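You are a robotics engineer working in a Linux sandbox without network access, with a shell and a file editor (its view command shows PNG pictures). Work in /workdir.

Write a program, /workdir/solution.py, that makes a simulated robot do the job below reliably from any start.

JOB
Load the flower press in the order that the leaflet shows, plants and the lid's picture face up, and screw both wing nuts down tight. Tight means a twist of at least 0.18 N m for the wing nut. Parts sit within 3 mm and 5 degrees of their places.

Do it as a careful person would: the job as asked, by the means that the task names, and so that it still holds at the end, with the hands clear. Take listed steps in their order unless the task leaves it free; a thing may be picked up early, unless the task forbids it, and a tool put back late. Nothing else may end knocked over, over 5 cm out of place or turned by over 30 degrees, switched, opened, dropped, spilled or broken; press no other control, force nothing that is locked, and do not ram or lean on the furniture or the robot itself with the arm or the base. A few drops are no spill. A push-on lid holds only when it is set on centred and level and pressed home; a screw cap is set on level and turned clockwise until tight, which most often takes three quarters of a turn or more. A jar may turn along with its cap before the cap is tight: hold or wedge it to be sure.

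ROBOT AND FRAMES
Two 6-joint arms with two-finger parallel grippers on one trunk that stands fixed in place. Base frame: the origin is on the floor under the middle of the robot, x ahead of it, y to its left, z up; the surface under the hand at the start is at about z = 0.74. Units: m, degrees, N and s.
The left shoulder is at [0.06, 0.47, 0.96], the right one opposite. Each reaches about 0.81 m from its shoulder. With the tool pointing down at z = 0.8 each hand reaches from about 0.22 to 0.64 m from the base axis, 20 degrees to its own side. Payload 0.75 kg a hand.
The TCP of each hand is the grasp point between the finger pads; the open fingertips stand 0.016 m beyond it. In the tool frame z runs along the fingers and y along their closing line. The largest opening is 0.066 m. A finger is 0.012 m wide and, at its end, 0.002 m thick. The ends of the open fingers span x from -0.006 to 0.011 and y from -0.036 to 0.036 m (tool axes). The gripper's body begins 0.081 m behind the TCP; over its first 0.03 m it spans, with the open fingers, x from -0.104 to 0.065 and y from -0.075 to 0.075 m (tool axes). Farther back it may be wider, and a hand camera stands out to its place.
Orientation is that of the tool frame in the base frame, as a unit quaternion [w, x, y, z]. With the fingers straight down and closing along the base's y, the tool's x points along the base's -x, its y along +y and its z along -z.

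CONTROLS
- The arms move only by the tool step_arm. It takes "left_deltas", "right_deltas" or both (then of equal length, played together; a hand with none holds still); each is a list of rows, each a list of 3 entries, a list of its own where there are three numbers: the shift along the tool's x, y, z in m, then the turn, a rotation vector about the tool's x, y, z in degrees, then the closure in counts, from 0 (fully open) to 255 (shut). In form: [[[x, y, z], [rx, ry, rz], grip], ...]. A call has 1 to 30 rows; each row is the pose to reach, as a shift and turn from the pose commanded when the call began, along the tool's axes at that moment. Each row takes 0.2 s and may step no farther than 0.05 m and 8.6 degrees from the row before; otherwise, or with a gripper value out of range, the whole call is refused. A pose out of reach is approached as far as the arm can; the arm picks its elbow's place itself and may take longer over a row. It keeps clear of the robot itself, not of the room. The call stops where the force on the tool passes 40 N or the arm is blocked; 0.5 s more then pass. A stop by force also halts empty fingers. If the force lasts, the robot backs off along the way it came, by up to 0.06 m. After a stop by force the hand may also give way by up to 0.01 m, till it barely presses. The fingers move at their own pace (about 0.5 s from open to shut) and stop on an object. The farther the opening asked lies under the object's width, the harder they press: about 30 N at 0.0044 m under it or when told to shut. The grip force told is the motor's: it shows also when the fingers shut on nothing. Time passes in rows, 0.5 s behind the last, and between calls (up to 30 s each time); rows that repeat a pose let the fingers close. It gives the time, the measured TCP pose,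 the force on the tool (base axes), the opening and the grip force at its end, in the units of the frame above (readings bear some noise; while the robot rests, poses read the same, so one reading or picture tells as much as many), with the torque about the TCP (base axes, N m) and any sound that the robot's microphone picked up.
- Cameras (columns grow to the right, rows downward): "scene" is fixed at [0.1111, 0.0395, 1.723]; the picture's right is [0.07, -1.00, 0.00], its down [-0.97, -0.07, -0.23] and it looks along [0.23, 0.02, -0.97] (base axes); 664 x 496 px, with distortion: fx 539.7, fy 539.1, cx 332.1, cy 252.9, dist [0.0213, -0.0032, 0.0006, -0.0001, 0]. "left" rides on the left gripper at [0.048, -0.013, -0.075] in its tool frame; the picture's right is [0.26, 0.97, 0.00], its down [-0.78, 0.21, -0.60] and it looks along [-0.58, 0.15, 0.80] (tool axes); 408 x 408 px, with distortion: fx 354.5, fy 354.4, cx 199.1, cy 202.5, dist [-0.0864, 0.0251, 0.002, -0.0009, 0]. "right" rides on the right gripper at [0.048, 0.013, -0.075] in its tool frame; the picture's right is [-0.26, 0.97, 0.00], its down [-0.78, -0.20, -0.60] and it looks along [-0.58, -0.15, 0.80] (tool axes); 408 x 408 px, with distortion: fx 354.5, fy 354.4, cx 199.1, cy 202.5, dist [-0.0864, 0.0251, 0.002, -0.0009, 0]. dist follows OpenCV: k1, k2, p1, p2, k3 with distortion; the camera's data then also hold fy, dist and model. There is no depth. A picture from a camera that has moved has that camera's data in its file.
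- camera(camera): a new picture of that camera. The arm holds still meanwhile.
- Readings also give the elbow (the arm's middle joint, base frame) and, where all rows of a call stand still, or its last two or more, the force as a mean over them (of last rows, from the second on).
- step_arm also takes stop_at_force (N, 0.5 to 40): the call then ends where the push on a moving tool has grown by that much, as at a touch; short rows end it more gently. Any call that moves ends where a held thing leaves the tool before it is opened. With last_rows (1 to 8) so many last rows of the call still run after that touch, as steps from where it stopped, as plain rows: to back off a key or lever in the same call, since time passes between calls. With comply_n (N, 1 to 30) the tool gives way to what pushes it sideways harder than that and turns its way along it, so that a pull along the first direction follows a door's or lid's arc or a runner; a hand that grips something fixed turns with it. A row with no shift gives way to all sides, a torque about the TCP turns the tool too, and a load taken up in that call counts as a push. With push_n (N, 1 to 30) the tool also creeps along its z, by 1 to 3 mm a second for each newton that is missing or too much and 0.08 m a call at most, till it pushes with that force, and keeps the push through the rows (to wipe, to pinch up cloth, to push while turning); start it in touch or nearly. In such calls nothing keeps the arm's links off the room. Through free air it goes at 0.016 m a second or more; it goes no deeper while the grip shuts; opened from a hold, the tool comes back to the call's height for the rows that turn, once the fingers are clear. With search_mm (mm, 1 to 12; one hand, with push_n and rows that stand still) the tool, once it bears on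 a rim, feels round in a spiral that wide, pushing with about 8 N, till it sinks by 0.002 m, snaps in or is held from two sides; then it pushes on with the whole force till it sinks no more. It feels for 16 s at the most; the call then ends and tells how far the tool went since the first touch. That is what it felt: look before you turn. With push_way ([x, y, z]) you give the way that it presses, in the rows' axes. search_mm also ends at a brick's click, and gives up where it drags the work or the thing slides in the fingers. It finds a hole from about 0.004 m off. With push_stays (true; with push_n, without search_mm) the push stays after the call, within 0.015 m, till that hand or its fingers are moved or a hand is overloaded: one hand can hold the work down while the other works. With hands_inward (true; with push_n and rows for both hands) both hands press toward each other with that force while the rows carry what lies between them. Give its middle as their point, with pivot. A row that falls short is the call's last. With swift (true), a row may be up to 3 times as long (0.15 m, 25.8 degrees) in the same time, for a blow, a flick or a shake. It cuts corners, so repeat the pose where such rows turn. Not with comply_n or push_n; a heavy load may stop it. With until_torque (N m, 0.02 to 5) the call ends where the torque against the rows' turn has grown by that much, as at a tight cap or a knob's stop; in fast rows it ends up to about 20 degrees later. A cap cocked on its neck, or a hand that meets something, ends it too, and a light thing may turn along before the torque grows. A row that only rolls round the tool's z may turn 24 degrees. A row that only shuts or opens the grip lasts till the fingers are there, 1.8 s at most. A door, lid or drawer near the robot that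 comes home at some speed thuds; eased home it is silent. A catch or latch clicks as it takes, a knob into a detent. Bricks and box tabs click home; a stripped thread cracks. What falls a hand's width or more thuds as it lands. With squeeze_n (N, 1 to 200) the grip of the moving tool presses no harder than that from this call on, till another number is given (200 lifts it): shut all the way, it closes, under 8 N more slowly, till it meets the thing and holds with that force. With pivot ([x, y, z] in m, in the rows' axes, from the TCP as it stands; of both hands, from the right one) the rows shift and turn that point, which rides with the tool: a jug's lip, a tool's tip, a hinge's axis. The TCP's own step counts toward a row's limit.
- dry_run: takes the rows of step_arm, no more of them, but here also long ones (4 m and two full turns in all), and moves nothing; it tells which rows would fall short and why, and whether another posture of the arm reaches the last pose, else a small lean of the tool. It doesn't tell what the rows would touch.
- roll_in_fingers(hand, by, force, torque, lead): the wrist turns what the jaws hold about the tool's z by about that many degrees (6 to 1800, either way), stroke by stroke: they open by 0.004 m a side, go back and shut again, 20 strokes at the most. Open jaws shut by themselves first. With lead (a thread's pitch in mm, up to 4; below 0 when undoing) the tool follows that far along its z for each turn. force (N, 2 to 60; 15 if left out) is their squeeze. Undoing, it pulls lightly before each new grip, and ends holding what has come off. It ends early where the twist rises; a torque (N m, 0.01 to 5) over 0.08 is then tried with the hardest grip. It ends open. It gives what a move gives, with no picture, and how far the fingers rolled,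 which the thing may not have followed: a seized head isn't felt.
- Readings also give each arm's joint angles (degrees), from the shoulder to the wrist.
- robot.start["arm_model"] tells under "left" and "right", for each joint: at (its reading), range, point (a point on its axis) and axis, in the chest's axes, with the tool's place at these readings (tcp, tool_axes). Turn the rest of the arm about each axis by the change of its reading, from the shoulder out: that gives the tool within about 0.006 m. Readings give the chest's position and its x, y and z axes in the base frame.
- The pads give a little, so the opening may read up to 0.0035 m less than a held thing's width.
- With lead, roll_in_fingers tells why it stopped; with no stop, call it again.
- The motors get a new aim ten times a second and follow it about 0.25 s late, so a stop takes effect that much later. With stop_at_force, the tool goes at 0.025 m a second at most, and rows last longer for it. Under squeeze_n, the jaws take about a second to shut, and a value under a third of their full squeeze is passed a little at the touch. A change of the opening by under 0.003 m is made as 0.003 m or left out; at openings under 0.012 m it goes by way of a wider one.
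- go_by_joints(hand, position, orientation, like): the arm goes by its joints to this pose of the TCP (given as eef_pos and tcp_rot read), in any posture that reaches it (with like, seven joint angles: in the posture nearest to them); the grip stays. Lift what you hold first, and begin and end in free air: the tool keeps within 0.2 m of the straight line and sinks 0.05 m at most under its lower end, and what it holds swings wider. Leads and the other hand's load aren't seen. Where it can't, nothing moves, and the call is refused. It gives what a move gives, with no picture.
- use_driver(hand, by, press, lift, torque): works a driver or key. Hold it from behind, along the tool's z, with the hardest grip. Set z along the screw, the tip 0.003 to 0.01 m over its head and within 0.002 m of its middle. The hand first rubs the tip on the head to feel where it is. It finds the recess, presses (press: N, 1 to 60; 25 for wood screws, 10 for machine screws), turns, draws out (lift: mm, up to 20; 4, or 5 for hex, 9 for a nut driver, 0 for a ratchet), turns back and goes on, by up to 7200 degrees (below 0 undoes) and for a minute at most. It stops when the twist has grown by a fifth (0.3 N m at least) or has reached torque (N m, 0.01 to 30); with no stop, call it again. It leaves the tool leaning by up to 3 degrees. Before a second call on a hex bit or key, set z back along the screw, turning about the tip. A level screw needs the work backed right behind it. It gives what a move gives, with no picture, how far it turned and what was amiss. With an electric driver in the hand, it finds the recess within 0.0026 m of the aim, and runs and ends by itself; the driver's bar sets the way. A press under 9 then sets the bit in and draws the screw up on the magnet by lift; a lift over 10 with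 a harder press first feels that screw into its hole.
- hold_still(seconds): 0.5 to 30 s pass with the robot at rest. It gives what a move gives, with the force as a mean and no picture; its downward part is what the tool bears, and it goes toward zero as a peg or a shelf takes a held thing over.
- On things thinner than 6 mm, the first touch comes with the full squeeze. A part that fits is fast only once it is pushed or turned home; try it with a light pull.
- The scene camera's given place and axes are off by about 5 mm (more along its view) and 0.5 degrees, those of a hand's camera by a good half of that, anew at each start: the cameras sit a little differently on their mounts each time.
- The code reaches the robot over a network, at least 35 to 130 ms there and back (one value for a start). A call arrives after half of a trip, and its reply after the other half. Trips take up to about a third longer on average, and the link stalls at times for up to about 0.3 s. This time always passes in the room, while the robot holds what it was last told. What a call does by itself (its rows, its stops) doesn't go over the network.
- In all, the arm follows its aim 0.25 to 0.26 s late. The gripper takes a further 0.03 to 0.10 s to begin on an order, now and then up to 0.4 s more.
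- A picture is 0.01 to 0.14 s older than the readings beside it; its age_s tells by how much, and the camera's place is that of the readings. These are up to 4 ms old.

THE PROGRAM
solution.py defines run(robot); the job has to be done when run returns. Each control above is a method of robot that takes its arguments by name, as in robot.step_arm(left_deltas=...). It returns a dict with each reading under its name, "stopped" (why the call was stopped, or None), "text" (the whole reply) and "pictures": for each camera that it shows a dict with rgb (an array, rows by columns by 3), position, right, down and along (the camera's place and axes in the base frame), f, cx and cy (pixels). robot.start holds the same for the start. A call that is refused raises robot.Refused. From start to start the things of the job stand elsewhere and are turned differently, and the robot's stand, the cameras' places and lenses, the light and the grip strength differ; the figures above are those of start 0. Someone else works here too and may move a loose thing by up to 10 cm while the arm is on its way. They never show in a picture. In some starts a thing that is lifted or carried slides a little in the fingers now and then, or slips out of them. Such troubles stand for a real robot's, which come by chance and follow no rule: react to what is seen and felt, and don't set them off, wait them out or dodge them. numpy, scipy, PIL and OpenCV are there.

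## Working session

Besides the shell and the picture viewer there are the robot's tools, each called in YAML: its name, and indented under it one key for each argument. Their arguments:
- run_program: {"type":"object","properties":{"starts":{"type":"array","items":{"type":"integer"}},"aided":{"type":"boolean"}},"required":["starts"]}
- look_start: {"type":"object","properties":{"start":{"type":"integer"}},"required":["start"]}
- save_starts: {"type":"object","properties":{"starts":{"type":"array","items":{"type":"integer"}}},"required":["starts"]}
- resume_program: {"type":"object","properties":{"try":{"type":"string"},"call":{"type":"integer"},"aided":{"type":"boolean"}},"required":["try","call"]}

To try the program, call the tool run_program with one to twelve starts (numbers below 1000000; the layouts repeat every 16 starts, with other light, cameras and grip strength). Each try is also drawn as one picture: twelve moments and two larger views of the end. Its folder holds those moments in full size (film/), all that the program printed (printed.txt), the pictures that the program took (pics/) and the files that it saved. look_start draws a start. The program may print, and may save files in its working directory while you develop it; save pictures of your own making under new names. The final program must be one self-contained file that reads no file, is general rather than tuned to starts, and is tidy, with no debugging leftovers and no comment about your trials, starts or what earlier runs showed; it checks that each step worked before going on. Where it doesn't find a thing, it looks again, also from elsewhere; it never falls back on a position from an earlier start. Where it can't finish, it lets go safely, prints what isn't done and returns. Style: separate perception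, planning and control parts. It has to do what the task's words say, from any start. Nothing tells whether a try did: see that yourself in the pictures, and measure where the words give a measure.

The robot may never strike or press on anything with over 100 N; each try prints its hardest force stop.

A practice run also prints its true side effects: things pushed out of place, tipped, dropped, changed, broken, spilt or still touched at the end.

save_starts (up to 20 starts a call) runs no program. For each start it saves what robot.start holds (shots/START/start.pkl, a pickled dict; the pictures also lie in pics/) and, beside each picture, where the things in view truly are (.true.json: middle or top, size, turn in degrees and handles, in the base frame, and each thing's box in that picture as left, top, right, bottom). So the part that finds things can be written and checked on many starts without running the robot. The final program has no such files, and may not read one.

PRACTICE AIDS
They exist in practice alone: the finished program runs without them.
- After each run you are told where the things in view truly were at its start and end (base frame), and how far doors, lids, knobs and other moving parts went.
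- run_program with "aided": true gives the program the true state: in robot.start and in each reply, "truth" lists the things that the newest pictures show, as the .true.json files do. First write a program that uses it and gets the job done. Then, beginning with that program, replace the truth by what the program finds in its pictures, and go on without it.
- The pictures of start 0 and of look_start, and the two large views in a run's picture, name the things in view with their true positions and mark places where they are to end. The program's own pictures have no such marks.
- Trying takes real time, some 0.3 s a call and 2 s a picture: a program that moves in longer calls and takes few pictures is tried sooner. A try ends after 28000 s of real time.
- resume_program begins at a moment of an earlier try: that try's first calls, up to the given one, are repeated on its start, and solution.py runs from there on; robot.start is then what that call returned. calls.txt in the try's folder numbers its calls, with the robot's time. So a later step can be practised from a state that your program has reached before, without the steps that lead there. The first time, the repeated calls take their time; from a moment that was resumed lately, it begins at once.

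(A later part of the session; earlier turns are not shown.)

```bash
cd /workdir; cat src/70_control.py src/80_skills.py
```

```text
# ======================================================================================================
# Control: moving soft arms, and taking pictures
# ======================================================================================================

class Arm:
    """Drives one arm so that its readings come to wanted values, in spite of sag and friction."""

    FRICTION = np.array([0.25, 0.7, 0.45, 0.15, 0.2, 0.25]) * DEG
    SAG = np.array([0, -0.146, -0.18, 0, 0, 0]) * DEG  # for each N m of load
    ROWS = 24

    def __init__(self, rig, side):
        self.rig, self.side, self.hand = rig, side, rig.scene.hands[side]
        self.kinematics = self.hand.kinematics
        self.closure, self.bias = 0, np.zeros(6)
        self.command = self.slack()

    def _lead(self, q, way):
        return self.SAG * self.kinematics.load(q) + self.FRICTION * way + self.bias

    def slack(self):
        """The command under which the arm stays where it is, and presses on nothing."""
        return self.kinematics.forward(self.hand.q + self._lead(self.hand.q, 0))

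    def send(self, poses, **options):
        """One call through these commanded poses. Tells whether the arm could take them."""
        steps = [inverse(self.command) @ pose for pose in poses]
        rows = [[step[:3, 3].round(6).tolist(), np.degrees(rotation_vector(step[:3, :3])).round(4).tolist(),
                 self.closure] for step in steps]
        reply = self.rig.call("step_arm", **{self.side + "_deltas": rows}, **options)
        self.command, reached = poses[-1], "out of reach" not in reply["text"]
        if reply["stopped"] or not reached:
            self.bias = np.zeros(6)
            self.command = self.slack()
        if reply["stopped"]:
            raise Stopped("the %s arm was %s" % (self.side, reply["stopped"]))
        return reached

    def play(self, poses, **options):
        """Go through commanded poses, with steps put in where they lie far apart, and come to rest."""
        rows, before = [], self.command
        for pose in poses:
            step = twist_to(pose, before)
            count = int(max(np.linalg.norm(step[:3]) / 0.045, np.linalg.norm(step[3:]) / (8 * DEG))) + 1
            rows += [nudged(before, step * i / count) for i in range(1, count + 1)]
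            before = pose
        rows.append(before)
        for first in range(0, len(rows), self.ROWS):
            if not self.send(rows[first:first + self.ROWS], **options):
                raise Trouble("the %s arm fell short of a pose" % self.side)

    def follow(self, path, learn=True):
        """Go through postures, and learn from where the arm comes to rest.

        A joint that has to turn is led by its friction; one that has not is left slack, so that it sticks.
        """
        poses, before, way = [], self.hand.q, np.zeros(6)
        for q in path:
            way = np.clip(way + (q - before) / (0.02 * DEG), -1, 1)
            poses.append(self.kinematics.forward(q + self._lead(q, way)))
            before = q
        self.play(poses)
        if learn:
            short = np.clip(before - self.hand.q, -3 * DEG, 3 * DEG)
            self.bias += np.where(np.abs(short) > self.FRICTION, 0.8, 0.45) * short

    def sweep(self, stops):
        """Go to postures in turn, with all joints turning evenly."""
        path, start = [], self.hand.q
        for end in stops:
            length = np.linalg.norm(self.kinematics.forward(end)[:3, 3] - self.kinematics.forward(start)[:3, 3])
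            path += list(between(start, end, eased(2 + max(length / 0.025, np.linalg.norm(end - start) / (5 * DEG)))))
            start = end
        self.follow(path)

    def travel(self, goal):
        """Go to a posture by a free way."""
        way = Room(self.rig.scene, self.side).route(goal)
        if not way:
            raise Trouble("there is no free way for the %s arm" % self.side)
        self.sweep(way)

    def postures(self, tools):
        path = [self.hand.posture(tool, margin=-1.0) for tool in tools]
        if any(q is None for q in path):
            raise Trouble("the %s arm cannot reach" % self.side)
        return path

    def go_to(self, tool):
        """Take the tool to a true pose by a free way."""
        self.travel(self.postures([tool])[0])

    def move(self, tool, pace=0.008):
        """Take the tool straight to a true pose, by about pace metres a row."""
        start = self.hand.pose()
        step = twist_to(tool, start)
        count = 1 + max(np.linalg.norm(step[:3]) / pace, np.linalg.norm(step[3:]) / (4 * DEG))
        self.follow(self.postures([nudged(start, step * share) for share in eased(count)]))

    def settle(self, tool, within=1.2 * MM):
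        """Go slowly to a true pose nearby, and again while friction, and no touch, leaves the tool short of it."""
        for _ in range(4):
            self.move(tool, 0.003)
            error = twist_to(tool, self.hand.pose())
            if np.linalg.norm(error[:3]) < within and np.linalg.norm(error[3:]) < 2 * DEG:
                return
            if self.push() > 14:
                self.bias = np.zeros(6)
                return self.play([self.slack()])

    def rise(self, height=0.05):
        """Take the tool up, and toward the shoulder as far as its reach asks for that."""
        tool = self.hand.pose()
        inward = unit((self.kinematics.shoulder - tool[:3, 3]) * [1, 1, 0])
        goals = [frame(origin=height * (UP + share * inward)) @ tool for share in (0, 0.1, 0.3, 0.6)]
        self.move(next((goal for goal in goals if self.hand.posture(goal, margin=-0.5) is not None), goals[-1]))

    def wind(self):
        return self.kinematics.wind(self.hand.q)

    def swing(self, end, rate, sink=0.0):
        """Roll the tool about the upright through the fingertips to a true pose, told to stand lower by sink."""
        start = self.hand.pose()
        angle = self.wind() - self.kinematics.wind(self.postures([end])[0])
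        step, count = twist_to(turned(end, -angle), start), int(abs(angle) / rate) + 1
        shares = np.r_[np.arange(1, count + 1) / count, 1]
        self.follow(self.postures([raised(turned(nudged(start, step * share), angle * share), -sink)
                                   for share in shares]), learn=False)

    def bear_on(self, push, angle=0.0, **options):
        """Push down toward a force, and roll clockwise by an angle about the upright through the fingertips.

        Only changes are added to the command, so that the push is kept up in spite of the joints' friction.
        """
        q, start = self.hand.q, self.hand.pose()
        lean = self.SAG * self.kinematics.jacobian(q)[2] * 0.7 * (push - self.push())
        lead, count = self.kinematics.posture(self.command) - q + lean, int(angle / (4 * DEG)) + 1
        path = self.postures([turned(start, angle * share) for share in np.arange(1, count + 1) / count])
        self.play([self.kinematics.forward(q + lead) for q in path + path[-1:]], **options)

    def press_down(self, push):
        """Feel down to the work, until the push is near a force."""
        for _ in range(5):
            if self.push() < push - 4:
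                self.bear_on(push)

    def push(self):
        return self.rig.reply[self.side + "_ft_force"][2]

    def twist(self):
        """The torque with which the work resists a clockwise turn, the wrist's friction included."""
        return self.rig.reply[self.side + "_ft_torque"][2]

    def as_commanded(self, twist):
        """The change of the command that truly moves the tool by this twist."""
        q = self.hand.q
        true = self.kinematics.jacobian(self.hand.true_joints(q))
        return self.kinematics.jacobian(q) @ np.linalg.solve(true, twist)

    def slide(self, offset, pace=0.004, **options):
        """Shift the command without turning it, which disturbs the arm least."""
        step = np.r_[self.as_commanded(np.r_[offset, 0, 0, 0])[:3], 0, 0, 0]
        self.play([nudged(self.command, step * share) for share in eased(1 + np.linalg.norm(offset) / pace)], **options)

    def way_down(self, tool=None):
        """The step for each unit of height on the line along which the tool is lowered, and the directions out from
        the shoulder and across. The line slants, so that every big joint has to turn and none of them sticks."""
        outward = unit(((self.command if tool is None else tool)[:3, 3] - self.kinematics.shoulder) * [1, 1, 0])
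        return UP - 0.3 * outward, outward, np.cross(UP, outward)

    def off_aim(self, misses):
        """How badly some points miss their places, as a share of what friction lets be expected."""
        line, outward, across = self.way_down()
        level = misses - np.outer(misses[:, 2], line)
        return max(np.hypot(level @ outward / 0.75, level @ across / 0.5).max(), np.abs(misses[:, 2]).max() / 1.7) / MM

    def home_in(self, tool, points):
        """Come down the slanted line onto a true pose, until some points of the tool frame stand at their places.

        Friction leaves the joints the same way behind after the same approach, so each approach corrects the last.
        """
        line, _, across = self.way_down()
        approach = [0.020 * line + aside * across for aside in (0.007, 0.007, 0.002)]
        approach += [height * line for height in np.linspace(0.020, 0, 6)]
        for attempt in range(8):
            error = twist_to(tool, self.hand.pose())
            misses = apply(tool, points) - apply(self.hand.pose(), points)
            if attempt and self.off_aim(misses) < 0.7 + 0.1 * attempt:
                return
            askew = self.off_aim(misses - misses.mean(0)) > 0.65 or np.linalg.norm(error[3:]) > 1.5 * DEG
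            change = self.as_commanded(error) if askew else self.as_commanded(np.r_[misses.mean(0), 0, 0, 0])
            change *= np.repeat([1, askew], 3) * (1.0 if np.abs(misses).max() > 1.5 * MM else 0.6)
            start, goal = raised(self.command, 0.012), nudged(self.command, change)
            if askew:
                self.play([start, raised(goal, 0.016)])
            self.play([raised(goal, 0.016) if askew else start] + [frame(origin=offset) @ goal for offset in approach])

    def set_gap(self, gap, squeeze=200):
        """Open or shut the fingers; with a gap of 0 they hold what they meet with this force."""
        self.closure = int(np.clip(round((OPEN_GAP - gap) / (0.2615 * MM)), 0, 255))
        self.send([self.command] * 3, squeeze_n=squeeze)


def eased(count):
    """Shares of a way, for about that many rows that start and end gently."""
    shares = np.arange(1, int(count) + 1) / int(count)
    return shares * shares * (3 - 2 * shares)


class Rig:
    """The robot: passes calls on and keeps the scene's hands in step with the readings."""

    def __init__(self, robot):
        self.robot, self.scene, self.reply = robot, Scene(robot.start), robot.start
        self.arms = {side: Arm(self, side) for side in SIDES}

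    def call(self, name, **arguments):
        try:
            self.reply = getattr(self.robot, name)(**arguments)
        except self.robot.Refused as refusal:
            raise Trouble("%s was refused: %s" % (name, refusal))
        for side, hand in self.scene.hands.items():
            hand.moved_to(hand.kinematics.read(self.reply, side), self.reply[side + "_finger_gap"])
        return self.reply

    def view(self, name):
        return View(self.robot.camera(camera=name)["pictures"][name], self.scene.cameras[name])

    def look(self, name, **options):
        return self.scene.register(self.view(name), **options)


# ======================================================================================================
# Control II: skills, each of which looks whether it has worked
# ======================================================================================================

SQUEEZE = {"card": 7, "pansy": 4, "fern": 4, "lid": 30, "nut": 15, "hardest": 200}  # N
NUDGE = spread((1.5, 1.5, 0.05), (0.05, 0.05, 0.8))  # how far a lying thing may move unseen
SLIP = spread(1.2, 2)  # a held one
BOARD_SHIFT = spread((3, 3, 0), (0, 0, 0.7))  # and the board, under work on the press
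STILL = np.zeros(6)
HOVER = 0.0035  # how high over the bolts' tips a thing is aimed
TRIALS = np.array([(0, 0), (0, 0), (0, -0.7), (0, 0.7), (-0.7, 0), (0.7, 0)]) * MM  # and how far off them


class Worker:
    """Looks around, and takes things up and puts them down."""

    def __init__(self, robot):
        self.rig = Rig(robot)
        self.scene, self.arms = self.rig.scene, self.rig.arms
        self.origins = {}  # for each hand that holds something, the tool's pose at which it may let go

    def watch(self, cameras, doubts):
        self.scene.follow([self.rig.view(name) for name in cameras], doubts)

    def park(self, side):
        goal = parking_posture(self.scene, side)
        if np.abs(goal - self.arms[side].hand.q).max() > 4 * DEG:
            self.arms[side].travel(goal)

    def face(self, side, points, distances, elevations, liking=None):
        """Bring a hand's camera to a place from which it sees some points. Tells whether there is such a place."""
        way = way_to_view(Room(self.scene, side), points, distances, elevations, liking)
        if way:
            self.arms[side].sweep(way)
        return bool(way)

    def find_kit(self):
        """Look for the kit from the scene camera, and else from the hands."""
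        for camera in ("scene",) + SIDES:
            if camera in SIDES:
                self.face(camera, ring(0.3, 12, BOARD_Z) + [*WORK_MIDDLE, 0], (0.45, 0.5, 0.55), (55, 65, 75))
            view = self.rig.view(camera)
            if self.scene.find_kit(view):
                self.scene.find_resting_plates(self.scene.sight(view))
            if camera in SIDES:
                self.park(camera)
            if self.scene.board:
                return
        raise Trouble("the flower press is not to be seen")

    def survey(self, scatter=0.0):
        """Find everything afresh, from several places; scatter shifts these places at random."""
        scene, sights = self.scene, []

        def look(camera):
            view, board = self.rig.view(camera), scene.board.pose()
            fit = scene.register(view)
            if camera == "scene" and not (fit and fit.verdict(scene.board)) and scene.find_kit(view):
                fit = scene.register(view, without=scene.press() + scene.pieces)
            for sight in sights:
                sight.shift(scene.board.pose() @ inverse(board))
            if fit or not scene.vague(view.camera):
                sights.append(scene.sight(view))

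        for side in SIDES:
            self.park(side)
        if not scene.board:
            self.find_kit()
        scene.board.loosen(BOARD_SHIFT)
        look("scene")
        for side in SIDES:
            for points, distances, elevations in survey_views(scene, side, scatter):
                if self.face(side, points, distances, elevations):
                    look(side)
            self.park(side)
        if not scene.find_press(sights):
            raise Trouble("the press is not to be seen")
        if len(scene.stack) < len(LEAFLET_ORDER):
            scene.find_plates(sights)
        scene.find_nuts(sights)

    def examine(self, nut):
        """Look at a nut closely, from two sides."""
        spot = apply(nut.pose(), NUT.middle)
        side = min(SIDES, key=lambda side: self.scene.hands[side].distance(spot))
        self.park(OTHER[side])
        sights = []

        def apart(camera):
            return sum(-0.5 * abs(np.arccos(camera[:3, 2] @ sight.to_camera[2, :3] * 0.999) - 0.8) for sight in sights)

        for elevations in ((35, 45), (45, 60, 75)):
            if (self.face(side, spot + ring(0.02, 8), (0.17, 0.21, 0.26), elevations, apart)
                    or self.face(side, spot + ring(0.02, 8), (0.3, 0.36), (35, 50, 65), apart)):
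                view = self.rig.view(side)
                self.scene.register(view, without=[nut])
                sights.append(self.scene.sight(view))
        self.scene.examine_nut(nut, sights)
        self.rig.look(side)

    def review_press(self, side):
        """Stand back and find the press again, which may have turned or slid."""
        scene = self.scene
        self.face(side, apply(scene.base.pose(), BASE.rim), (0.26, 0.32, 0.38), (45, 60))
        views = [self.rig.view(camera) for camera in ("scene", side)]
        scene.board.loosen(BOARD_SHIFT)
        for view in views:
            scene.register(view, without=scene.press())
        if not scene.find_press([scene.sight(view) for view in views]):
            raise Trouble("the press is not where it was")

    def reach_for(self, thing, grip):
        """Bring the open fingers around a thing, looking at it on the way down."""
        arm, moving = self.arms[grip.side], self.scene.base if thing.holder else thing
        self.park(OTHER[grip.side])
        arm.go_to(raised(thing.pose() @ grip.tool, 0.045))
        arm.set_gap(min(grip.width + LEEWAY, OPEN_GAP))
        self.watch([grip.side, "scene"], {moving: NUDGE})
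        arm.move(raised(thing.pose() @ grip.tool, 0.020))
        self.watch([grip.side], {moving: 0.3 * NUDGE})
        arm.move(raised(thing.pose() @ grip.tool, 0.005), 0.004)
        arm.settle(thing.pose() @ grip.tool)
        self.rig.look(grip.side)

    def clasp(self, grip, squeeze):
        self.arms[grip.side].set_gap(0, squeeze)
        self.check_hold(grip)

    def check_hold(self, grip):
        if abs(self.arms[grip.side].hand.gap - grip.width) > 0.004:
            raise Trouble("the %s hand does not hold what it should" % grip.side)

    def look_at_load(self, thing, grip):
        """See how a held thing sits in the fingers; where glare hides a plate from the hand, from above."""
        self.check_hold(grip)
        try:
            self.watch([grip.side], {thing: SLIP})
        except Trouble:
            if thing.kind == "nut":
                raise
            self.watch(["scene"], {thing: SLIP})

    def let_go(self, grip, room=0.016):
        self.arms[grip.side].set_gap(min(grip.width + room, OPEN_GAP))
        self.origins.pop(grip.side, None)

    def take(self, thing, grip):
        """Lift a loose thing, and see how it sits in the fingers."""
        arm = self.arms[grip.side]
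        self.reach_for(thing, grip)
        self.origins[grip.side] = arm.hand.pose()
        self.clasp(grip, SQUEEZE[thing.kind])
        thing.put(thing.pose(), spread(2, 6) if thing.kind == "nut" else spread(1.5, 2), arm.hand)
        self.rig.look(grip.side)
        arm.rise(0.045)
        self.look_at_load(thing, grip)

    def set_down(self, thing, grip):
        """Lower a held thing until it touches the floor at its goal, and leave it there."""
        arm = self.arms[grip.side]
        arm.go_to(raised(grip.goal @ inverse(thing.local()), 0.04))
        self.look_at_load(thing, grip)
        tool = raised(grip.goal @ inverse(thing.local()), MM)
        arm.move(raised(tool, 0.008))
        arm.settle(tool, 2 * MM)
        self.let_go(grip)
        thing.put(grip.goal, spread(3, 10) if thing.kind == "nut" else spread((2, 2, 0.3), (0.3, 0.2, 1.5)))
        arm.rise()
        arm.set_gap(OPEN_GAP)

    def hold_over_bolts(self, thing, grip, place, bores):
        """Bring the bores of a held thing to just above the bolts, on the line down, while the other hand watches.

        The place is the thing's pose in the base's frame when it is level with the bolts' tips.
        """
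        scene, arm, cameras = self.scene, self.arms[grip.side], [grip.side, OTHER[grip.side]]

        def tool(height):
            level = scene.base.pose() @ place @ inverse(thing.local())
            line, outward, _ = arm.way_down(level)
            return frame(origin=height * line - 0.3 * MM * outward) @ level

        if np.linalg.norm((tool(0) - arm.hand.pose())[:3, 3]) > 0.035:
            arm.go_to(tool(0.024))
            if not self.face(cameras[1], *watching_view(thing, scene.base.pose() @ place)):
                raise Trouble("the bolts cannot be watched")
        self.check_hold(grip)
        self.watch(cameras, {scene.base: NUDGE, thing: SLIP})
        arm.move(tool(HOVER + 0.003), 0.005)
        for attempt in range(6):
            arm.home_in(tool(HOVER), apply(thing.local(), bores))
            self.watch(cameras, {thing: 0.25 * SLIP})
            misses = apply(thing.pose(), bores) - apply(tool(HOVER) @ thing.local(), bores)
            if arm.off_aim(misses) < 1.15 + 0.15 * attempt:
                return
        raise Trouble("the %s does not come to rest over the bolts" % thing.kind)

    def offsets(self, thing, place, bores):
        """Where the bores of a held thing stand, in the base's frame, from where they stand with it at a place."""
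        return apply(inverse(self.scene.base.pose()) @ thing.pose(), bores) - apply(place, bores)

    def lower_onto_bolts(self, thing, grip, place, bores, depth):
        """Lower the bores of a held thing by a depth over the bolts' tips.

        It may catch on them, so after a mishap it is let go there, and not carried off.
        """
        arm = self.arms[grip.side]
        self.hold_over_bolts(thing, grip, place, bores)
        self.origins.pop(grip.side)
        arm.slide(-(depth + self.offsets(thing, place, bores)[:, 2].mean()) * arm.way_down()[0], 0.003)

    def thread(self, plate, grip, place):
        """Lower a held plate, again and again until it is seen to have gone onto the bolts. Tells how far it has."""
        arm, origin = self.arms[grip.side], self.origins[grip.side]
        for x, y in TRIALS:
            self.lower_onto_bolts(plate, grip, shift(x, y) @ place, HOLES, 0.004)
            self.watch([grip.side, OTHER[grip.side]], {plate: SLIP, self.scene.base: 0.4 * NUDGE})
            offsets = self.offsets(plate, place, HOLES)
            if offsets[:, 2].max() < -1.2 * MM and np.abs(offsets[:, :2]).max() < 2.2 * MM:
                return -offsets[:, 2].mean()
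            arm.play([frame(origin=0.008 * arm.way_down()[0]) @ raised(arm.command, rise) for rise in (0, 0.012)])
            self.origins[grip.side] = origin
        raise Trouble("the %s does not go onto the bolts" % plate.kind)

    def recover(self):
        """Put back whatever is in the hands, open them and take them up."""
        for side, arm in self.arms.items():
            origin = self.origins.pop(side, None)
            steps = [arm.rise, lambda: arm.go_to(raised(origin, 0.04)), lambda: arm.move(raised(origin, 0.002), 0.004)]
            away = origin is not None and np.linalg.norm((origin - arm.hand.pose())[:3, 3]) > 0.008
            opened = arm.hand.gap + 0.016 if arm.hand.gap > 0.003 else 0.0
            steps = steps * bool(away and opened) + [lambda: arm.set_gap(opened), arm.rise, lambda: arm.set_gap(OPEN_GAP)]
            for step in steps:
                try:
                    step()
                except Trouble as trouble:
                    print("While letting go:", trouble)
            self.scene.pieces = [thing for thing in self.scene.pieces if thing.holder is not arm.hand]
```

```bash
cd /workdir; cat src/90_job.py
```

```text
# ======================================================================================================
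# The job
# ======================================================================================================

PITCH = 0.001
SNUG = 0.15  # the twist beyond that of free running, in N m, at which a nut has come down
TIGHT = 0.20  # and that which it is seen to bear at least; the job asks for 0.18
HOLD_DOWN, HOLD_FAST = 12, 24  # the push on the lid, in N, that keeps the press from turning along at these twists
TIP_DRAG = 0.007  # the twist that the fingertips take on the lid, for each N of that push
LAST_WIND = -90 * DEG  # where a stroke ends
AWKWARD = 4.5  # the cost of a grip from which on a hand-over by way of a lay-by is considered
PATIENCE = 6  # so many mishaps in a row are borne


class Job(Worker):
    """Loads the press and closes it, one checked step at a time."""

    def __init__(self, robot):
        super().__init__(robot)
        self.examined, self.checked, self.idle_twists = set(), False, [0.05]

    def left_to_do(self):
        """What is not done yet, in the leaflet's order."""
        scene = self.scene
        steps = ["put on the %s" % kind for kind in LEAFLET_ORDER[len(scene.stack):]]
        steps += ["tighten the %s wing nut" % SIDES[bolt] for bolt in (0, 1) if not self.is_tight(bolt)]
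        steps += ["put the press back in its place"] * bool(scene.board and not self.press_at(np.eye(4)))
        return steps + ["check that the wing nuts hold"] * (not self.checked)

    def is_tight(self, bolt):
        return bool(self.scene.tight) and self.scene.nut_on(bolt) in self.scene.tight

    def press_at(self, place):
        off = inverse(self.scene.kit() @ place) @ self.scene.base.pose()
        return np.linalg.norm(off[:2, 3]) < 1.6 * MM and abs(heading(off)) < 1.5 * DEG

    def work(self):
        """Go on until all is done. After a mishap: let go, look around afresh, and carry on from there."""
        mishaps = []
        while mishaps[-PATIENCE:] != [self.left_to_do()] * PATIENCE:
            try:
                self.examined.clear()
                self.survey(scatter=0.04 * bool(mishaps))
                for _ in range(40):
                    if not self.left_to_do():
                        return
                    self.step()
                raise Trouble("the work does not get on")
            except Trouble as trouble:
                print("Trying again, as", trouble)
                mishaps.append(self.left_to_do())
                self.recover()

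    def step(self):
        if len(self.scene.stack) < len(LEAFLET_ORDER):
            self.step_plates()
        elif len(self.scene.tight) < 2:
            self.step_nuts()
        elif not self.press_at(np.eye(4)):
            self.slide_press(np.eye(4))
        else:
            self.check_nuts()

    # ---------------------------------------------------------------------------------------------- plates

    def step_plates(self):
        """Load the next plate, or clear the way for it, or move it to where it is easier to load from."""
        scene, kind = self.scene, LEAFLET_ORDER[len(self.scene.stack)]
        on_press = intruders(scene, BASE, scene.top().pose())
        if on_press and on_press[-1].kind == kind and scene.seat(on_press[-1]):
            return None
        plates = [plate for plate in on_press or scene.loose(kind) if plate.kind == kind]
        free = [plate for plate in plates if not intruders(scene, plate.shape, plate.pose())]
        grips = {plate: plan_load(scene, plate) for plate in free}
        costs = {plate: grip.cost if grip else UNLOADABLE for plate, grip in grips.items()}
        plate = min(free, key=costs.get, default=None)
        if plate and costs[plate] > AWKWARD and self.put_aside(plate, costs[plate]):
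            return self.survey()
        if plate and grips[plate]:
            return self.load(grips[plate], plate)
        in_the_way = [thing for plate in plates for thing in intruders(scene, plate.shape, plate.pose(), 0.015)]
        askew = [plate for plate in scene.loose(*PLATES) if not on_rest(scene, plate)]
        for thing in on_press + in_the_way + sorted(askew, key=lambda plate: -plate.pose()[2, 3]):
            if self.put_aside(thing):
                return self.survey()
        raise Trouble("the %s is %s" % (kind, "out of reach" if plates else "not to be seen"))

    def put_aside(self, thing, limit=np.inf):
        """Move a thing to a free place. Tells whether there is a way to do so that costs less than a limit."""
        if thing.kind == "nut":
            self.examine(thing)
            return self.move_nut(thing, SIDES[0])
        grip = None if intruders(self.scene, thing.shape, thing.pose()) else plan_put_aside(self.scene, thing)
        if not grip or grip.cost >= limit:
            return False
        self.take(thing, grip)
        self.set_down(thing, grip)
        return True

    def load(self, grip, plate):
        """Thread a plate onto the bolts and leave it on the stack."""
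        scene, arm, cameras = self.scene, self.arms[grip.side], [OTHER[grip.side], grip.side]
        seat, fall = inverse(scene.base.pose()) @ grip.goal, BOLT_Z - BASE_Z - scene.stack_height()
        self.take(plate, grip)
        depth = self.thread(plate, grip, raised(seat, fall))
        room_for_fingers = max(-apply(grip.tool, FINGERTIP)[2] - plate.shape.thickness + 0.003, 0.002)
        arm.slide(min(room_for_fingers - fall + depth, 0) * UP, 0.003)
        self.let_go(grip)
        plate.put(scene.base.pose() @ seat, SEATED, scene.base)
        arm.rise()
        self.watch(cameras, {plate: STILL, scene.base: NUDGE})
        if not scene.seat(plate):
            raise Trouble("the %s does not lie flat on the stack" % plate.kind)

    # ------------------------------------------------------------------------------------------------ nuts

    def step_nuts(self):
        """Stand the loose nuts up; then put them on, one by one; then tighten them."""
        scene, side = self.scene, turning_side(self.scene)
        for nut in scene.loose("nut"):
            if nut not in self.examined:
                self.examined.add(nut)
                return self.examine(nut)
        bare = [bolt for bolt in (0, 1) if not scene.nut_on(bolt)]
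        if len(scene.loose("nut")) < len(bare):
            raise Trouble("a wing nut is not to be seen")
        for nut in scene.loose("nut"):
            if not plan_nut_pick(scene, nut, side):
                if not self.move_nut(nut, side):
                    raise Trouble("a wing nut is out of reach")
                return None
        bolts = bare or [bolt for bolt in (0, 1) if not self.is_tight(bolt)]
        bolt = min(bolts, key=self.strayed)
        if self.strayed(bolt):
            return self.slide_press(plan_turning_place(scene, bolt))
        if bolt in bare:
            self.start_nut(scene.loose("nut")[0], bolt, side)
        return self.screw_down(bolt, side, 1.6 * MM if bolt in bare else -np.inf)

    def strayed(self, bolt):
        """Whether the press stands badly for work on a bolt: out of reach, askew, or close to the rests."""
        scene = self.scene
        now, planned = scene.base.pose(), scene.kit() @ plan_turning_place(scene, bolt)
        on_board = inverse(scene.kit()) @ now
        return (out_of_bounds(scene, bolt, now) > max(out_of_bounds(scene, bolt, planned) + 0.008, 0.003)
                or abs(heading(on_board)) > 12 * DEG or abs(on_board[1, 3]) > LANE + 0.008)

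    def move_nut(self, nut, turner):
        """One pick and place toward having a nut upright for the hand that is to turn it. Tells if there is one."""
        grip = plan_nut_move(self.scene, nut, turner)
        if grip:
            self.take(nut, grip)
            room = Room(self.scene, grip.side, other_arm=False)
            goals = upright_goals(room, turner, 28) if slant(grip.goal) < 45 * DEG else [(0, grip.goal)]
            goals = [(cost + fall / MM, raised(goal, fall)) for cost, goal in goals for fall in (0, 1.5 * MM, 4 * MM)]
            grip = next(set_downs(room, [Grip(grip.side, inverse(nut.local()), None, grip.width)], goals), None)
            if not grip:
                raise Trouble("a wing nut has turned in the fingers")
            self.set_down(nut, grip)
            self.examined.discard(nut)
        return bool(grip)

    def start_nut(self, nut, bolt, side):
        """Put a nut on its bolt, and turn it under a light push until the thread has taken."""
        scene, arm, grip = self.scene, self.arms[side], plan_nut_pick(self.scene, nut, side)
        self.take(nut, grip)
        self.lower_onto_bolts(nut, grip, plan_nut_start(scene, nut, bolt, side), np.zeros((1, 3)), 0.002)
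        self.park(OTHER[side])
        arm.swing(raised(turned(arm.hand.pose(), arm.wind() - LAST_WIND), -PITCH / 2), 4 * DEG, sink=0.004)
        self.check_hold(grip)
        pose = nut.pose()
        self.let_go(grip)
        scene.drag_press(nut, bolt, pose)

    def grip_hub(self, nut, bolt, side):
        """Set the fingertips on the lid, with the wrist wound back, and shut them on the hub of a nut."""
        scene, arm, grip = self.scene, self.arms[side], plan_wound_grip(self.scene, nut, side)
        if np.linalg.norm(apply(arm.hand.pose(), FINGERTIP) - nut.pose()[:3, 3]) > 0.015:
            self.reach_for(nut, grip)
        else:
            lead = plan_lead(scene, bolt, side)
            arm.swing(lead @ nut.pose() @ grip.tool, 7 * DEG)
            scene.follow_nut(nut, bolt, self.rig.view(side))
            error = twist_to(lead @ nut.pose() @ grip.tool, arm.hand.pose())
            if np.linalg.norm(error[:2]) > 1.5 * MM or abs(error[5]) > 6 * DEG:
                arm.settle(lead @ nut.pose() @ grip.tool, 1.5 * MM)
        arm.set_gap(grip.width + 0.006)
        arm.press_down(HOLD_DOWN)
        self.clasp(grip, SQUEEZE["hardest"])
        return grip

    def screw_down(self, bolt, side, play):
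        """Turn a nut down stroke by stroke, until it is tight or has only some play left under it."""
        scene, arm, nut = self.scene, self.arms[side], self.scene.nut_on(bolt)
        for _ in range(18):
            grip = self.grip_hub(nut, bolt, side)
            wind, tight = arm.wind(), self.stroke(arm)
            self.check_hold(grip)
            pose = arm.hand.pose() @ inverse(grip.tool)
            pose[2, 3] = nut.pose()[2, 3] - PITCH * (wind - arm.wind()) / (2 * np.pi)
            scene.drag_press(nut, bolt, pose)
            self.let_go(grip, 0.006)
            arm.move(raised(arm.hand.pose(), 0.005), 0.003)
            arm.set_gap(WINGS_WIDTH + 0.016)
            if tight or scene.play_under(nut) < play:
                break
        else:
            raise Trouble("the nut does not get tight")
        arm.rise()
        arm.set_gap(OPEN_GAP)
        self.review_press(side)
        scene.mount(nut, bolt, pose)
        scene.tight += [nut] * tight

    def stroke(self, arm):
        """Turn the held nut as far as the wrist goes. Tells whether it has got tight."""
        while self.run_down(arm):
            if self.tighten(arm):
                return True
        return False

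    def resistance(self, arm):
        """The twist that the held nut bears: what is read, less the drag of the wrist and of the fingertips."""
        return arm.twist() - TIP_DRAG * arm.push() - np.median(self.idle_twists)

    def run_down(self, arm):
        """Turn the held nut up to the end of a stroke. Tells whether it has resisted before that."""
        try:
            while self.resistance(arm) < SNUG:
                if arm.wind() < LAST_WIND + 4 * DEG:
                    self.idle_twists.append(arm.twist() - TIP_DRAG * arm.push())
                    return False
                arm.bear_on(HOLD_DOWN, min(arm.wind() - LAST_WIND, 65 * DEG), until_torque=SNUG)
        except Stopped:
            pass
        return True

    def tighten(self, arm):
        """Turn the held nut by small steps, pushing ever harder. Tells whether it has got tight or runs on freely."""
        arm.press_down(HOLD_FAST)
        twists = [0.0]
        while min(twists[-2:]) < TIGHT and (len(twists) < 5 or max(twists[-2:]) > SNUG / 2):
            if len(twists) > 12:
                raise Trouble("the press turns along with the nut")
            arm.bear_on(HOLD_FAST + 0.6 * len(twists), np.clip(4 * (1.3 - twists[-1] / TIGHT), 0.5, 4) * DEG)
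            twists.append(self.resistance(arm))
        arm.play([arm.slack()])
        return min(twists[-2:]) >= TIGHT

    def check_nuts(self):
        """Look whether both nuts are down on the lid, and still stand as they were tightened."""
        scene = self.scene
        for nut in list(scene.tight):
            was = heading(nut.local())
            scene.tight.remove(nut)
            self.examine(nut)
            if nut.holder is not scene.base or scene.play_under(nut) > 3 * MM:
                raise Trouble("a wing nut binds before it is down")
            if abs(wrapped(heading(nut.local()) - was, np.pi)) < 18 * DEG:
                scene.tight.append(nut)
        self.checked = len(scene.tight) == 2

    def slide_press(self, place):
        """Take the press by its lid and slide it toward a place in the kit's frame, straightening it first."""
        scene, lid = self.scene, self.scene.stack[-1]
        grip = plan_slide(scene, scene.kit() @ place)
        if not grip:
            raise Trouble("the press is out of reach")
        arm = self.arms[grip.side]
        self.reach_for(lid, grip)
        self.clasp(grip, SQUEEZE["lid"])
        x, y = apply(inverse(scene.kit()), scene.base.pose()[:3, 3])[:2]
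        straight, end = scene.kit() @ shift(x, np.clip(y, -LANE, LANE)), grip.goal @ inverse(lid.local())
        tool = inverse(scene.base.pose()) @ arm.hand.pose()
        for pose in (straight, end):
            arm.move(raised(pose @ tool, MM), 0.005)
            scene.move_press(arm.hand.pose() @ inverse(tool), 3)
        arm.settle(end @ tool, 0.8 * MM)
        scene.move_press(arm.hand.pose() @ inverse(tool), 2)
        self.let_go(grip)
        arm.rise()
        self.review_press(grip.side)


def run(robot):
    job = Job(robot)
    job.work()
    for side in SIDES:
        try:
            job.park(side)
        except Trouble as trouble:
            print("While clearing the hands:", trouble)
    left = job.left_to_do()
    print("Not done: %s." % "; ".join(left) if left else "The press is loaded and both wing nuts are tight.")
```

```bash
cd /workdir; cat src/30_find.py; sed -n 1,140p src/40_scene.py
```

```text
# ======================================================================================================
# Perception II: finding things anywhere in pictures
# ======================================================================================================

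# A colour is log(red / green), log(blue / green) and log(brightness), against the board's; then its tolerances
PALETTE = {"board": ((0, 0, 0), (0.06, 0.06, 0.4)),
           "table": ((-0.16, -0.28, 0.45), (0.06, 0.08, 0.35)),
           "wood": ((0.32, -0.63, 0.22), (0.08, 0.16, 0.33)),
           "white": ((0.04, -0.18, 0.95), (0.09, 0.15, 0.33)),
           "leaf": ((-0.23, -0.56, 0.42), (0.14, 0.22, 0.4)),
           "teal": ((-0.30, -0.21, 0.58), (0.11, 0.08, 0.38)),
           "petal": ((0.6, 0.6, 0.1), (0.45, 0.45, 0.55))}
USUAL_BOARD_COLOUR = np.array([-0.02, 0.08, 4.33])
RED = len(PALETTE)


def grid(x, y, step, z=0.0):
    """Points over a level oblong, in rows along y and columns along x."""
    columns, rows = np.meshgrid(np.arange(x[0], x[1] + step / 2, step), np.arange(y[0], y[1] + step / 2, step))
    return np.dstack([columns, rows, np.full(rows.shape, z)])


class Pattern:
    """Patches of points in a thing's frame, each with a colour and how much that colour there speaks for the thing."""

    def __init__(self, *patches):
        self.points = np.vstack([points for points, _, _ in patches])
        self.colours = np.concatenate([np.full(len(p), list(PALETTE).index(colour)) for p, colour, _ in patches])
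        self.weights = np.concatenate([np.full(len(p), weight / len(p)) for p, _, weight in patches])


def beside(shape, distance, every=2):
    """Points at a distance outside a slab's rim."""
    return (shape.points + distance * shape.normals)[shape.edge < 4][::every]


def plate_pattern(kind):
    shape = PLATES.get(kind, BASE)
    points = np.r_[grid((-0.063, 0.063), (-0.014, 0.014), 0.007).reshape(-1, 3), beside(shape, -0.004)]
    x, y = points[:, :2].T / MM
    if kind == "fern":
        outside = np.maximum(np.abs(y) - 19 * (65 - x) / 120, -55 - x)
    else:
        outside = np.min([np.hypot(x - flower, y) for flower in (-42, 0, 42)], 0) - 17
    ground, figure = {"pansy": ("white", "petal"), "fern": ("white", "leaf"), "lid": ("teal", "white")}.get(
        kind, ("wood", "wood"))
    return Pattern((points[outside > 4], ground, 0.6), (points[outside < -3], figure, 0.4), (points, "board", -0.6),
                   (beside(shape, 0.005), ground, -0.4))


PATTERNS = {kind: plate_pattern(kind) for kind in list(PLATES) + ["base"]}
PATTERNS["kit"] = Pattern((apply(BOARD_PLACE, beside(BOARD, -0.008, 1)), "board", 0.6),
                          (apply(BOARD_PLACE, beside(BOARD, 0.008, 1)), "board", -0.6),
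                          (beside(BASE, -0.006), "wood", 0.4), (beside(BASE, 0.008), "wood", -0.3))


class Sight:
    """A picture from a place that is taken as known: how like each colour its pixels are, where nothing hides them."""

    def __init__(self, view, screens):
        camera = view.camera.pose()
        self.view, self.screens, self.to_camera = copy.copy(view), screens, inverse(camera)
        self.view.camera = Thing(view.camera.belief, camera)
        pixels = grid((2, view.size[0] - 2), (2, view.size[1] - 2), 4)[..., :2]
        ground = self.view.on_level(pixels, REST_Z)
        clear = ~hidden(screens, camera[:3, 3], ground, 4 * MM)
        self.clear = cv2.resize(np.float32(clear.reshape(pixels.shape[:2])), view.size.tolist())
        self.clear[[0, -1]] = self.clear[:, [0, -1]] = 0
        distances = np.linalg.norm(ground - camera[:3, 3], axis=1)
        smooth = cv2.GaussianBlur(view.image, (0, 0), 0.002 * view.focal[0] / np.percentile(distances, 25))
        red, green, blue = np.moveaxis(np.log(smooth + 8), -1, 0)
        colours = np.dstack([red - green, blue - green, (red + green + blue) / 3])
        on_table = clear & (np.linalg.norm(ground[:, :2] - WORK_MIDDLE, axis=1) < 0.3)
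        colours -= self._board_colour(view.sample(pixels, colours).reshape(-1, 3)[on_table])
        maps = [np.exp(-0.5 * np.square((colours - mean) / width).sum(2)) for mean, width in PALETTE.values()]
        self.maps = np.float32(np.dstack(maps + [redness(view.image)]) * self.clear[..., None])

    def shift(self, change):
        """Go along with a change of the belief about where everything stands."""
        camera = change @ inverse(self.to_camera)
        self.view.camera, self.to_camera = Thing(self.view.camera.belief, camera), inverse(camera)
        self.screens = [(solid, change @ pose) for solid, pose in self.screens]

    @staticmethod
    def _board_colour(colours):
        """The colour that this camera gives the board, judged from samples that are mostly of board and table."""
        means, widths = np.transpose([PALETTE["board"], PALETTE["table"]], (1, 0, 2))
        offsets, board = (colours[:, None] - means).reshape(-1, 3), USUAL_BOARD_COLOUR
        for slack in (2, 1.5, 1):
            weights = np.exp(-0.5 * np.square((offsets - board) / (slack * widths.mean(0))).sum(1))
            board = (weights @ offsets + 10 * board) / (weights.sum() + 10)
        return board


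def likeness(sights, points, colours):
    """How like these colours the points look, on average over the sights that show them."""
    total, seen = 0, 0
    for sight in sights:
        pixels = np.clip(sight.view.pixels(apply(sight.to_camera, points)) + 0.5, 0, sight.view.size - 1).astype(int)
        total = total + sight.maps[pixels[..., 1], pixels[..., 0], colours]
        seen = seen + sight.clear[pixels[..., 1], pixels[..., 0]]
    return total / np.maximum(seen, 1)


def rating(sights, pattern, poses):
    """From 0 to 1: how well a pattern agrees with the sights at each of the poses."""
    points = pattern.points @ poses[:, :3, :3].transpose(0, 2, 1) + poses[:, None, :3, 3]
    return likeness(sights, points, pattern.colours) @ pattern.weights


def scan(sights, pattern, area, yaws, count):
    """The level poses over a grid of points at which a pattern agrees best with the sights, well apart."""
    step = area[0, 1, 0] - area[0, 0, 0]
    charts = {colour: np.float32(likeness(sights, area, colour)) for colour in set(pattern.colours)}
    reach = int(np.linalg.norm(pattern.points, axis=1).max() / step) + 1
    responses = []
    for yaw in yaws:
        columns, rows = np.rint(apply(turn(z=yaw), pattern.points)[:, :2] / step).astype(int).T + reach
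        kernels = np.zeros((len(PALETTE), 2 * reach + 1, 2 * reach + 1), np.float32)
        np.add.at(kernels, (pattern.colours, rows, columns), pattern.weights)
        responses.append(sum(cv2.filter2D(chart, -1, kernels[colour], borderType=cv2.BORDER_CONSTANT)
                             for colour, chart in charts.items()))
    response, best_yaw, poses = np.max(responses, 0), np.argmax(responses, 0), []
    for _ in range(count):
        cell = np.unravel_index(response.argmax(), response.shape)
        poses.append(frame(origin=area[cell]) @ turn(z=yaws[best_yaw[cell]]))
        response[np.all(np.abs(apply(inverse(poses[-1]), area)[..., :2]) < (0.11, 0.04), -1)] = -1
    return poses


def seek(sights, pattern, pose, deviations, rng):
    """The pose near a given one at which a pattern agrees best with the sights, and how well it does."""
    def score(poses, _):
        surprise = np.square(twists_from(pose, poses) / (deviations + 1e-9)).sum(1)
        return rating(sights, pattern, poses) - 0.002 * surprise

    stages = ((0, 25, 0.5), (0, 15, 0.3), (0, 10, 0.2), (0, 6, 0.1), (0, 4, 0.05), (0, 1, 0))
    factor = np.diag(deviations)
    return anneal(score, scattered(np.tile(pose, (1200, 1, 1)), factor, rng), factor, stages, rng, population=400)


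def red_spots(sights, area):
    """The middles of the red patches over a grid of points that are large enough for a nut, the largest first."""
    chart = cv2.GaussianBlur(np.float32(likeness(sights, area, RED)), (0, 0), 0.007 / (area[0, 1, 0] - area[0, 0, 0]))
    spots = []
    while chart.max() > 0.12:
        near = np.linalg.norm(area - area[np.unravel_index(chart.argmax(), chart.shape)], axis=2) < 0.028
        spots.append(chart[near] @ area[near] / chart[near].sum())
        chart[near] = 0
    return spots


class Silhouette:
    """The red patch around a spot of one sight, less that of other nuts, to be compared with nut poses."""

    SIZE = 72

    def __init__(self, sight, spot, others):
        self.view, self.to_camera = sight.view, sight.to_camera
        self.step = self.view.focal[0] * 0.080 / max(apply(self.to_camera, spot)[2], 0.05) / self.SIZE
        self.corner = self.view.project(spot) - self.step * (self.SIZE - 1) / 2
        pixels = self.corner + self.step * grid((0, self.SIZE - 1), (0, self.SIZE - 1), 1)[..., :2]
        behind = hidden(sight.screens, inverse(self.to_camera)[:3, 3], self.view.on_level(pixels, spot[2]))
        self.clear = (self.view.shows(pixels) & ~behind.reshape(pixels.shape[:2])) * 1.0
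        for pose in others:
            if np.linalg.norm(pose[:3, 3] - spot) < 0.09:
                self.clear *= 1 - cv2.dilate(self.mask(pose), np.ones((5, 5), np.uint8))
        self.red = redness(self.view.sample(pixels)) * self.clear

    def worth(self):
        """How much of the nut this sight shows, and how finely."""
        return self.red.sum() * self.step

    def mask(self, pose):
        mask = np.zeros(self.clear.shape, np.uint8)
        for solid in NUT.solids:
            corners = (self.view.pixels(apply(self.to_camera @ pose, solid.corners)) - self.corner) / self.step
            cv2.fillConvexPoly(mask, cv2.convexHull((corners * 16).astype(np.int32)), 1, shift=4)
        return mask

    def overlap(self, pose):
        """Intersection and union of the patch and a nut at this pose."""
        mask = self.mask(pose)
        common = (mask * self.red).sum()
        return common, (mask * self.clear).sum() + self.red.sum() - common


def seek_nut(sights, poses, deviations, others, rng):
    """The pose of a nut, starting from some guesses, that best explains its red patches, and how well it does."""
    patches = [Silhouette(sight, apply(poses[0], NUT.middle), others) for sight in sights]
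    patches = sorted((patch for patch in patches if patch.clear.any()), key=Silhouette.worth)[-4:]
    centred = frame(origin=-NUT.middle)

    def score(candidates, _):
        counts = np.array([np.sum([(0, 1)] + [p.overlap(pose @ centred) for p in patches], 0) for pose in candidates])
        return counts[:, 0] / counts[:, 1]

    stages = ((0, 20, 1.0), (0, 15, 0.7), (0, 10, 0.5), (0, 6, 0.3), (0, 4, 0.2), (0, 1, 0))
    pose, match = anneal(score, np.array(poses) @ inverse(centred), np.diag(deviations), stages, rng, population=240)
    return pose @ centred, match


def find_nut(sights, spot, others, rng):
    """The pose of a nut with its middle near a spot, and how well it explains the sights.

    Standing, lying and upside down are searched apart, as their silhouettes can be much alike.
    """
    found = []
    for attitudes in ([(0, 0)], [(118, 0), (96, 11), (96, -11), (60, 0)], [(140, 0), (180, 0)]):
        guesses = [frame(origin=spot) @ turn(z=yaw * DEG) @ turn(x=tilt * DEG) @ turn(z=roll * DEG)
                   @ frame(origin=-NUT.middle) for tilt, roll in attitudes for yaw in range(0, 360, 15)]
        found.append(seek_nut(sights, guesses, spread(3, 9), others, rng))
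    return max(found, key=lambda entry: entry[1])


# ======================================================================================================
# Perception III: the scene as a whole
# ======================================================================================================

SEATED = spread((0.6, 0.6, 0.2), (0.1, 0.1, 0.4))  # the play of a plate on the stack


class Scene:
    """The robot's hands and cameras, the kit, and the plates and nuts, all in one belief."""

    def __init__(self, start):
        self.belief, self.rng = Belief(), np.random.default_rng(0)
        self.hands = {}
        self.cameras = {"scene": Thing(self.belief, picture_pose(start["pictures"]["scene"]), spread(8, 0.6))}
        for side in SIDES:
            kinematics = Kinematics(start["arm_model"][side], np.array(start["chest position"]))
            self.hands[side] = Hand(self.belief, kinematics, kinematics.read(start, side))
            self.cameras[side] = self._hand_camera(side, start)
        self.board, self.base, self.fixtures, self.pieces = None, None, [], []
        self.stack, self.tight = [], []
        self.threaded = set()  # the bolts on which a nut has been seen to run

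    def _hand_camera(self, side, start):
        """A hand's camera, placed in the tool frame by where it sees its own fingers."""
        camera = Thing(self.belief, CAMERA_MOUNTS[side], spread((2.2, 1.6, 4), 0.3))
        fingers = Thing(self.belief, np.eye(4), shape=Fingers(side, start[side + "_finger_gap"]))
        fit = Fit(View(start["pictures"][side], camera), [fingers], list, (25, 15, 8, 4, 3, 2, 2))
        fit.keep() if fit.share()[0] > 0.4 else fit.undo()
        camera.holder = self.hands[side]
        return camera

    def kit(self):
        """The kit's frame: the place of the base on the board."""
        return self.board.pose() @ inverse(BOARD_PLACE)

    def loose(self, *kinds):
        return [thing for thing in self.pieces if thing.kind in kinds and not thing.holder]

    def held(self, side):
        return [thing for thing in self.pieces if thing.holder is self.hands[side]]

    def mounted(self):
        return [thing for thing in self.pieces if thing.kind == "nut" and thing.holder is self.base]

    def press(self):
        return [self.base] + self.stack + self.mounted()

    def top(self):
        return (self.stack or [self.base])[-1]

    def marks(self):
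        """What the press is known by: its base, and its top plate unless that is a card, which looks like the base."""
        return [self.base] + [plate for plate in self.stack[-1:] if plate.kind != "card"]

    def stack_height(self):
        return sum(plate.shape.thickness for plate in self.stack)

    def nut_on(self, bolt):
        """The nut that sits on a bolt, or None."""
        return next((nut for nut in self.mounted() if nut.local()[0, 3] * HOLES[bolt, 0] > 0), None)

    def nut_poses(self, without=None):
        return [thing.pose() for thing in self.pieces if thing.kind == "nut" and thing is not without]

    def play_under(self, nut):
        """How high over the stack a nut stands on its bolt."""
        return nut.local()[2, 3] - self.stack_height()

    def slabs(self, ignore=()):
        return [(thing.shape, thing.pose()) for thing in self.fixtures + self.pieces
                if thing.kind != "nut" and not thing.carried() and thing not in ignore]

    def screens(self, hands=True):
        """Everything that can hide something, with its owner."""
        things = [thing for thing in self.fixtures + self.pieces if thing is not self.board]
        return ([(thing, part) for thing in things for part in thing.parts()]
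                + [(None, part) for hand in self.hands.values() if hands for part in hand.parts()])

    def sight(self, view):
        leaflet = [(LEAFLET, self.kit())] if self.board else []
        return Sight(view, leaflet + [part for hand in self.hands.values() for part in hand.parts()])

    def vague(self, camera):
        return np.sqrt(np.diag(self.belief.doubt(camera))[3:].max()) > 0.5 * DEG

    def register(self, view, without=()):
        """Correct the belief by a picture. Gives the fit, or None where the picture agrees too little with it.

        A plate or nut that is not where it was believed to be is left out, so that it misleads nothing else.
        """
        unseen = set(self.stack).difference(self.marks()).union(without)
        things = [thing for thing in self.fixtures + self.pieces if thing not in unseen]
        landmarks = [thing for thing in things if thing.kind not in ("rest", "nut") and not thing.carried()]
        near = view.camera.pose()[2, 3] < TABLE_Z + 0.2
        reaches = (14, 8, 5, 3, 2) if near else (8, 5, 3, 2, 1.5)
        for search in [True] if self.vague(view.camera) else [False, True]:
            guess = search_camera(view, landmarks, self.rng) if search else None
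            fit = Fit(view, things, self.screens, reaches, guess)
            lost = [thing for thing in things if thing in self.pieces + [self.base]
                    and fit.support[thing][0] < 0.3 * fit.support[thing][1] - 3]
            if 0 < len(lost) <= 3:
                fit.undo()
                fit = Fit(view, [thing for thing in things if thing not in lost], self.screens, reaches, guess)
            share, count = fit.share()
            if share > 0.45 and count > 25:
                fit.keep()
                return fit
            fit.undo()
        return None

    def find_kit(self, view):
        """Look anywhere for the board with the base on it. Tells whether it was found."""
        sights, area = [self.sight(view)], grid((0.1, 0.9), (-0.6, 0.7), 0.005, BASE_Z)
        pose = scan(sights, PATTERNS["kit"], area, np.arange(-135, -44, 3) * DEG, 1)[0]
        pose, match = seek(sights, PATTERNS["kit"], pose, spread((4, 4, 0), (0, 0, 1.5)), self.rng)
        if match < 0.35:
            return False
        doubt, on_board = spread((20, 20, 0), (0, 0, 3)), inverse(BOARD_PLACE)
        if self.board:
            self.board.put(pose @ BOARD_PLACE, doubt)
            return True
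        self.board = Thing(self.belief, pose @ BOARD_PLACE, doubt, shape=BOARD, kind="board")
        self.base = Thing(self.belief, on_board, spread((0.2, 0.2, 0.05), (0.02, 0.02, 0.1)), self.board, BASE, "base")
        self.fixtures = [self.board, self.base]
        self.fixtures += [Thing(self.belief, on_board @ place, None, self.board, REST, "rest") for place in REST_PLACES]
        Fit(sights[0].view, self.fixtures[:2], self.screens, (4, 3, 2))
        for thing in self.fixtures[:2]:
            thing.anchor, self.belief.mean[thing.own] = thing.local(), 0
        return True

    def _area(self):
        middle = self.board.pose()[:2, 3]
        return grid(middle[0] + np.array([-0.3, 0.3]), middle[1] + np.array([-0.42, 0.42]), 0.004, REST_Z + 0.003)

    def _add(self, kind, pose, deviations):
        self.pieces.append(Thing(self.belief, pose, deviations, shape=PLATES.get(kind, NUT), kind=kind))
        return self.pieces[-1]
```

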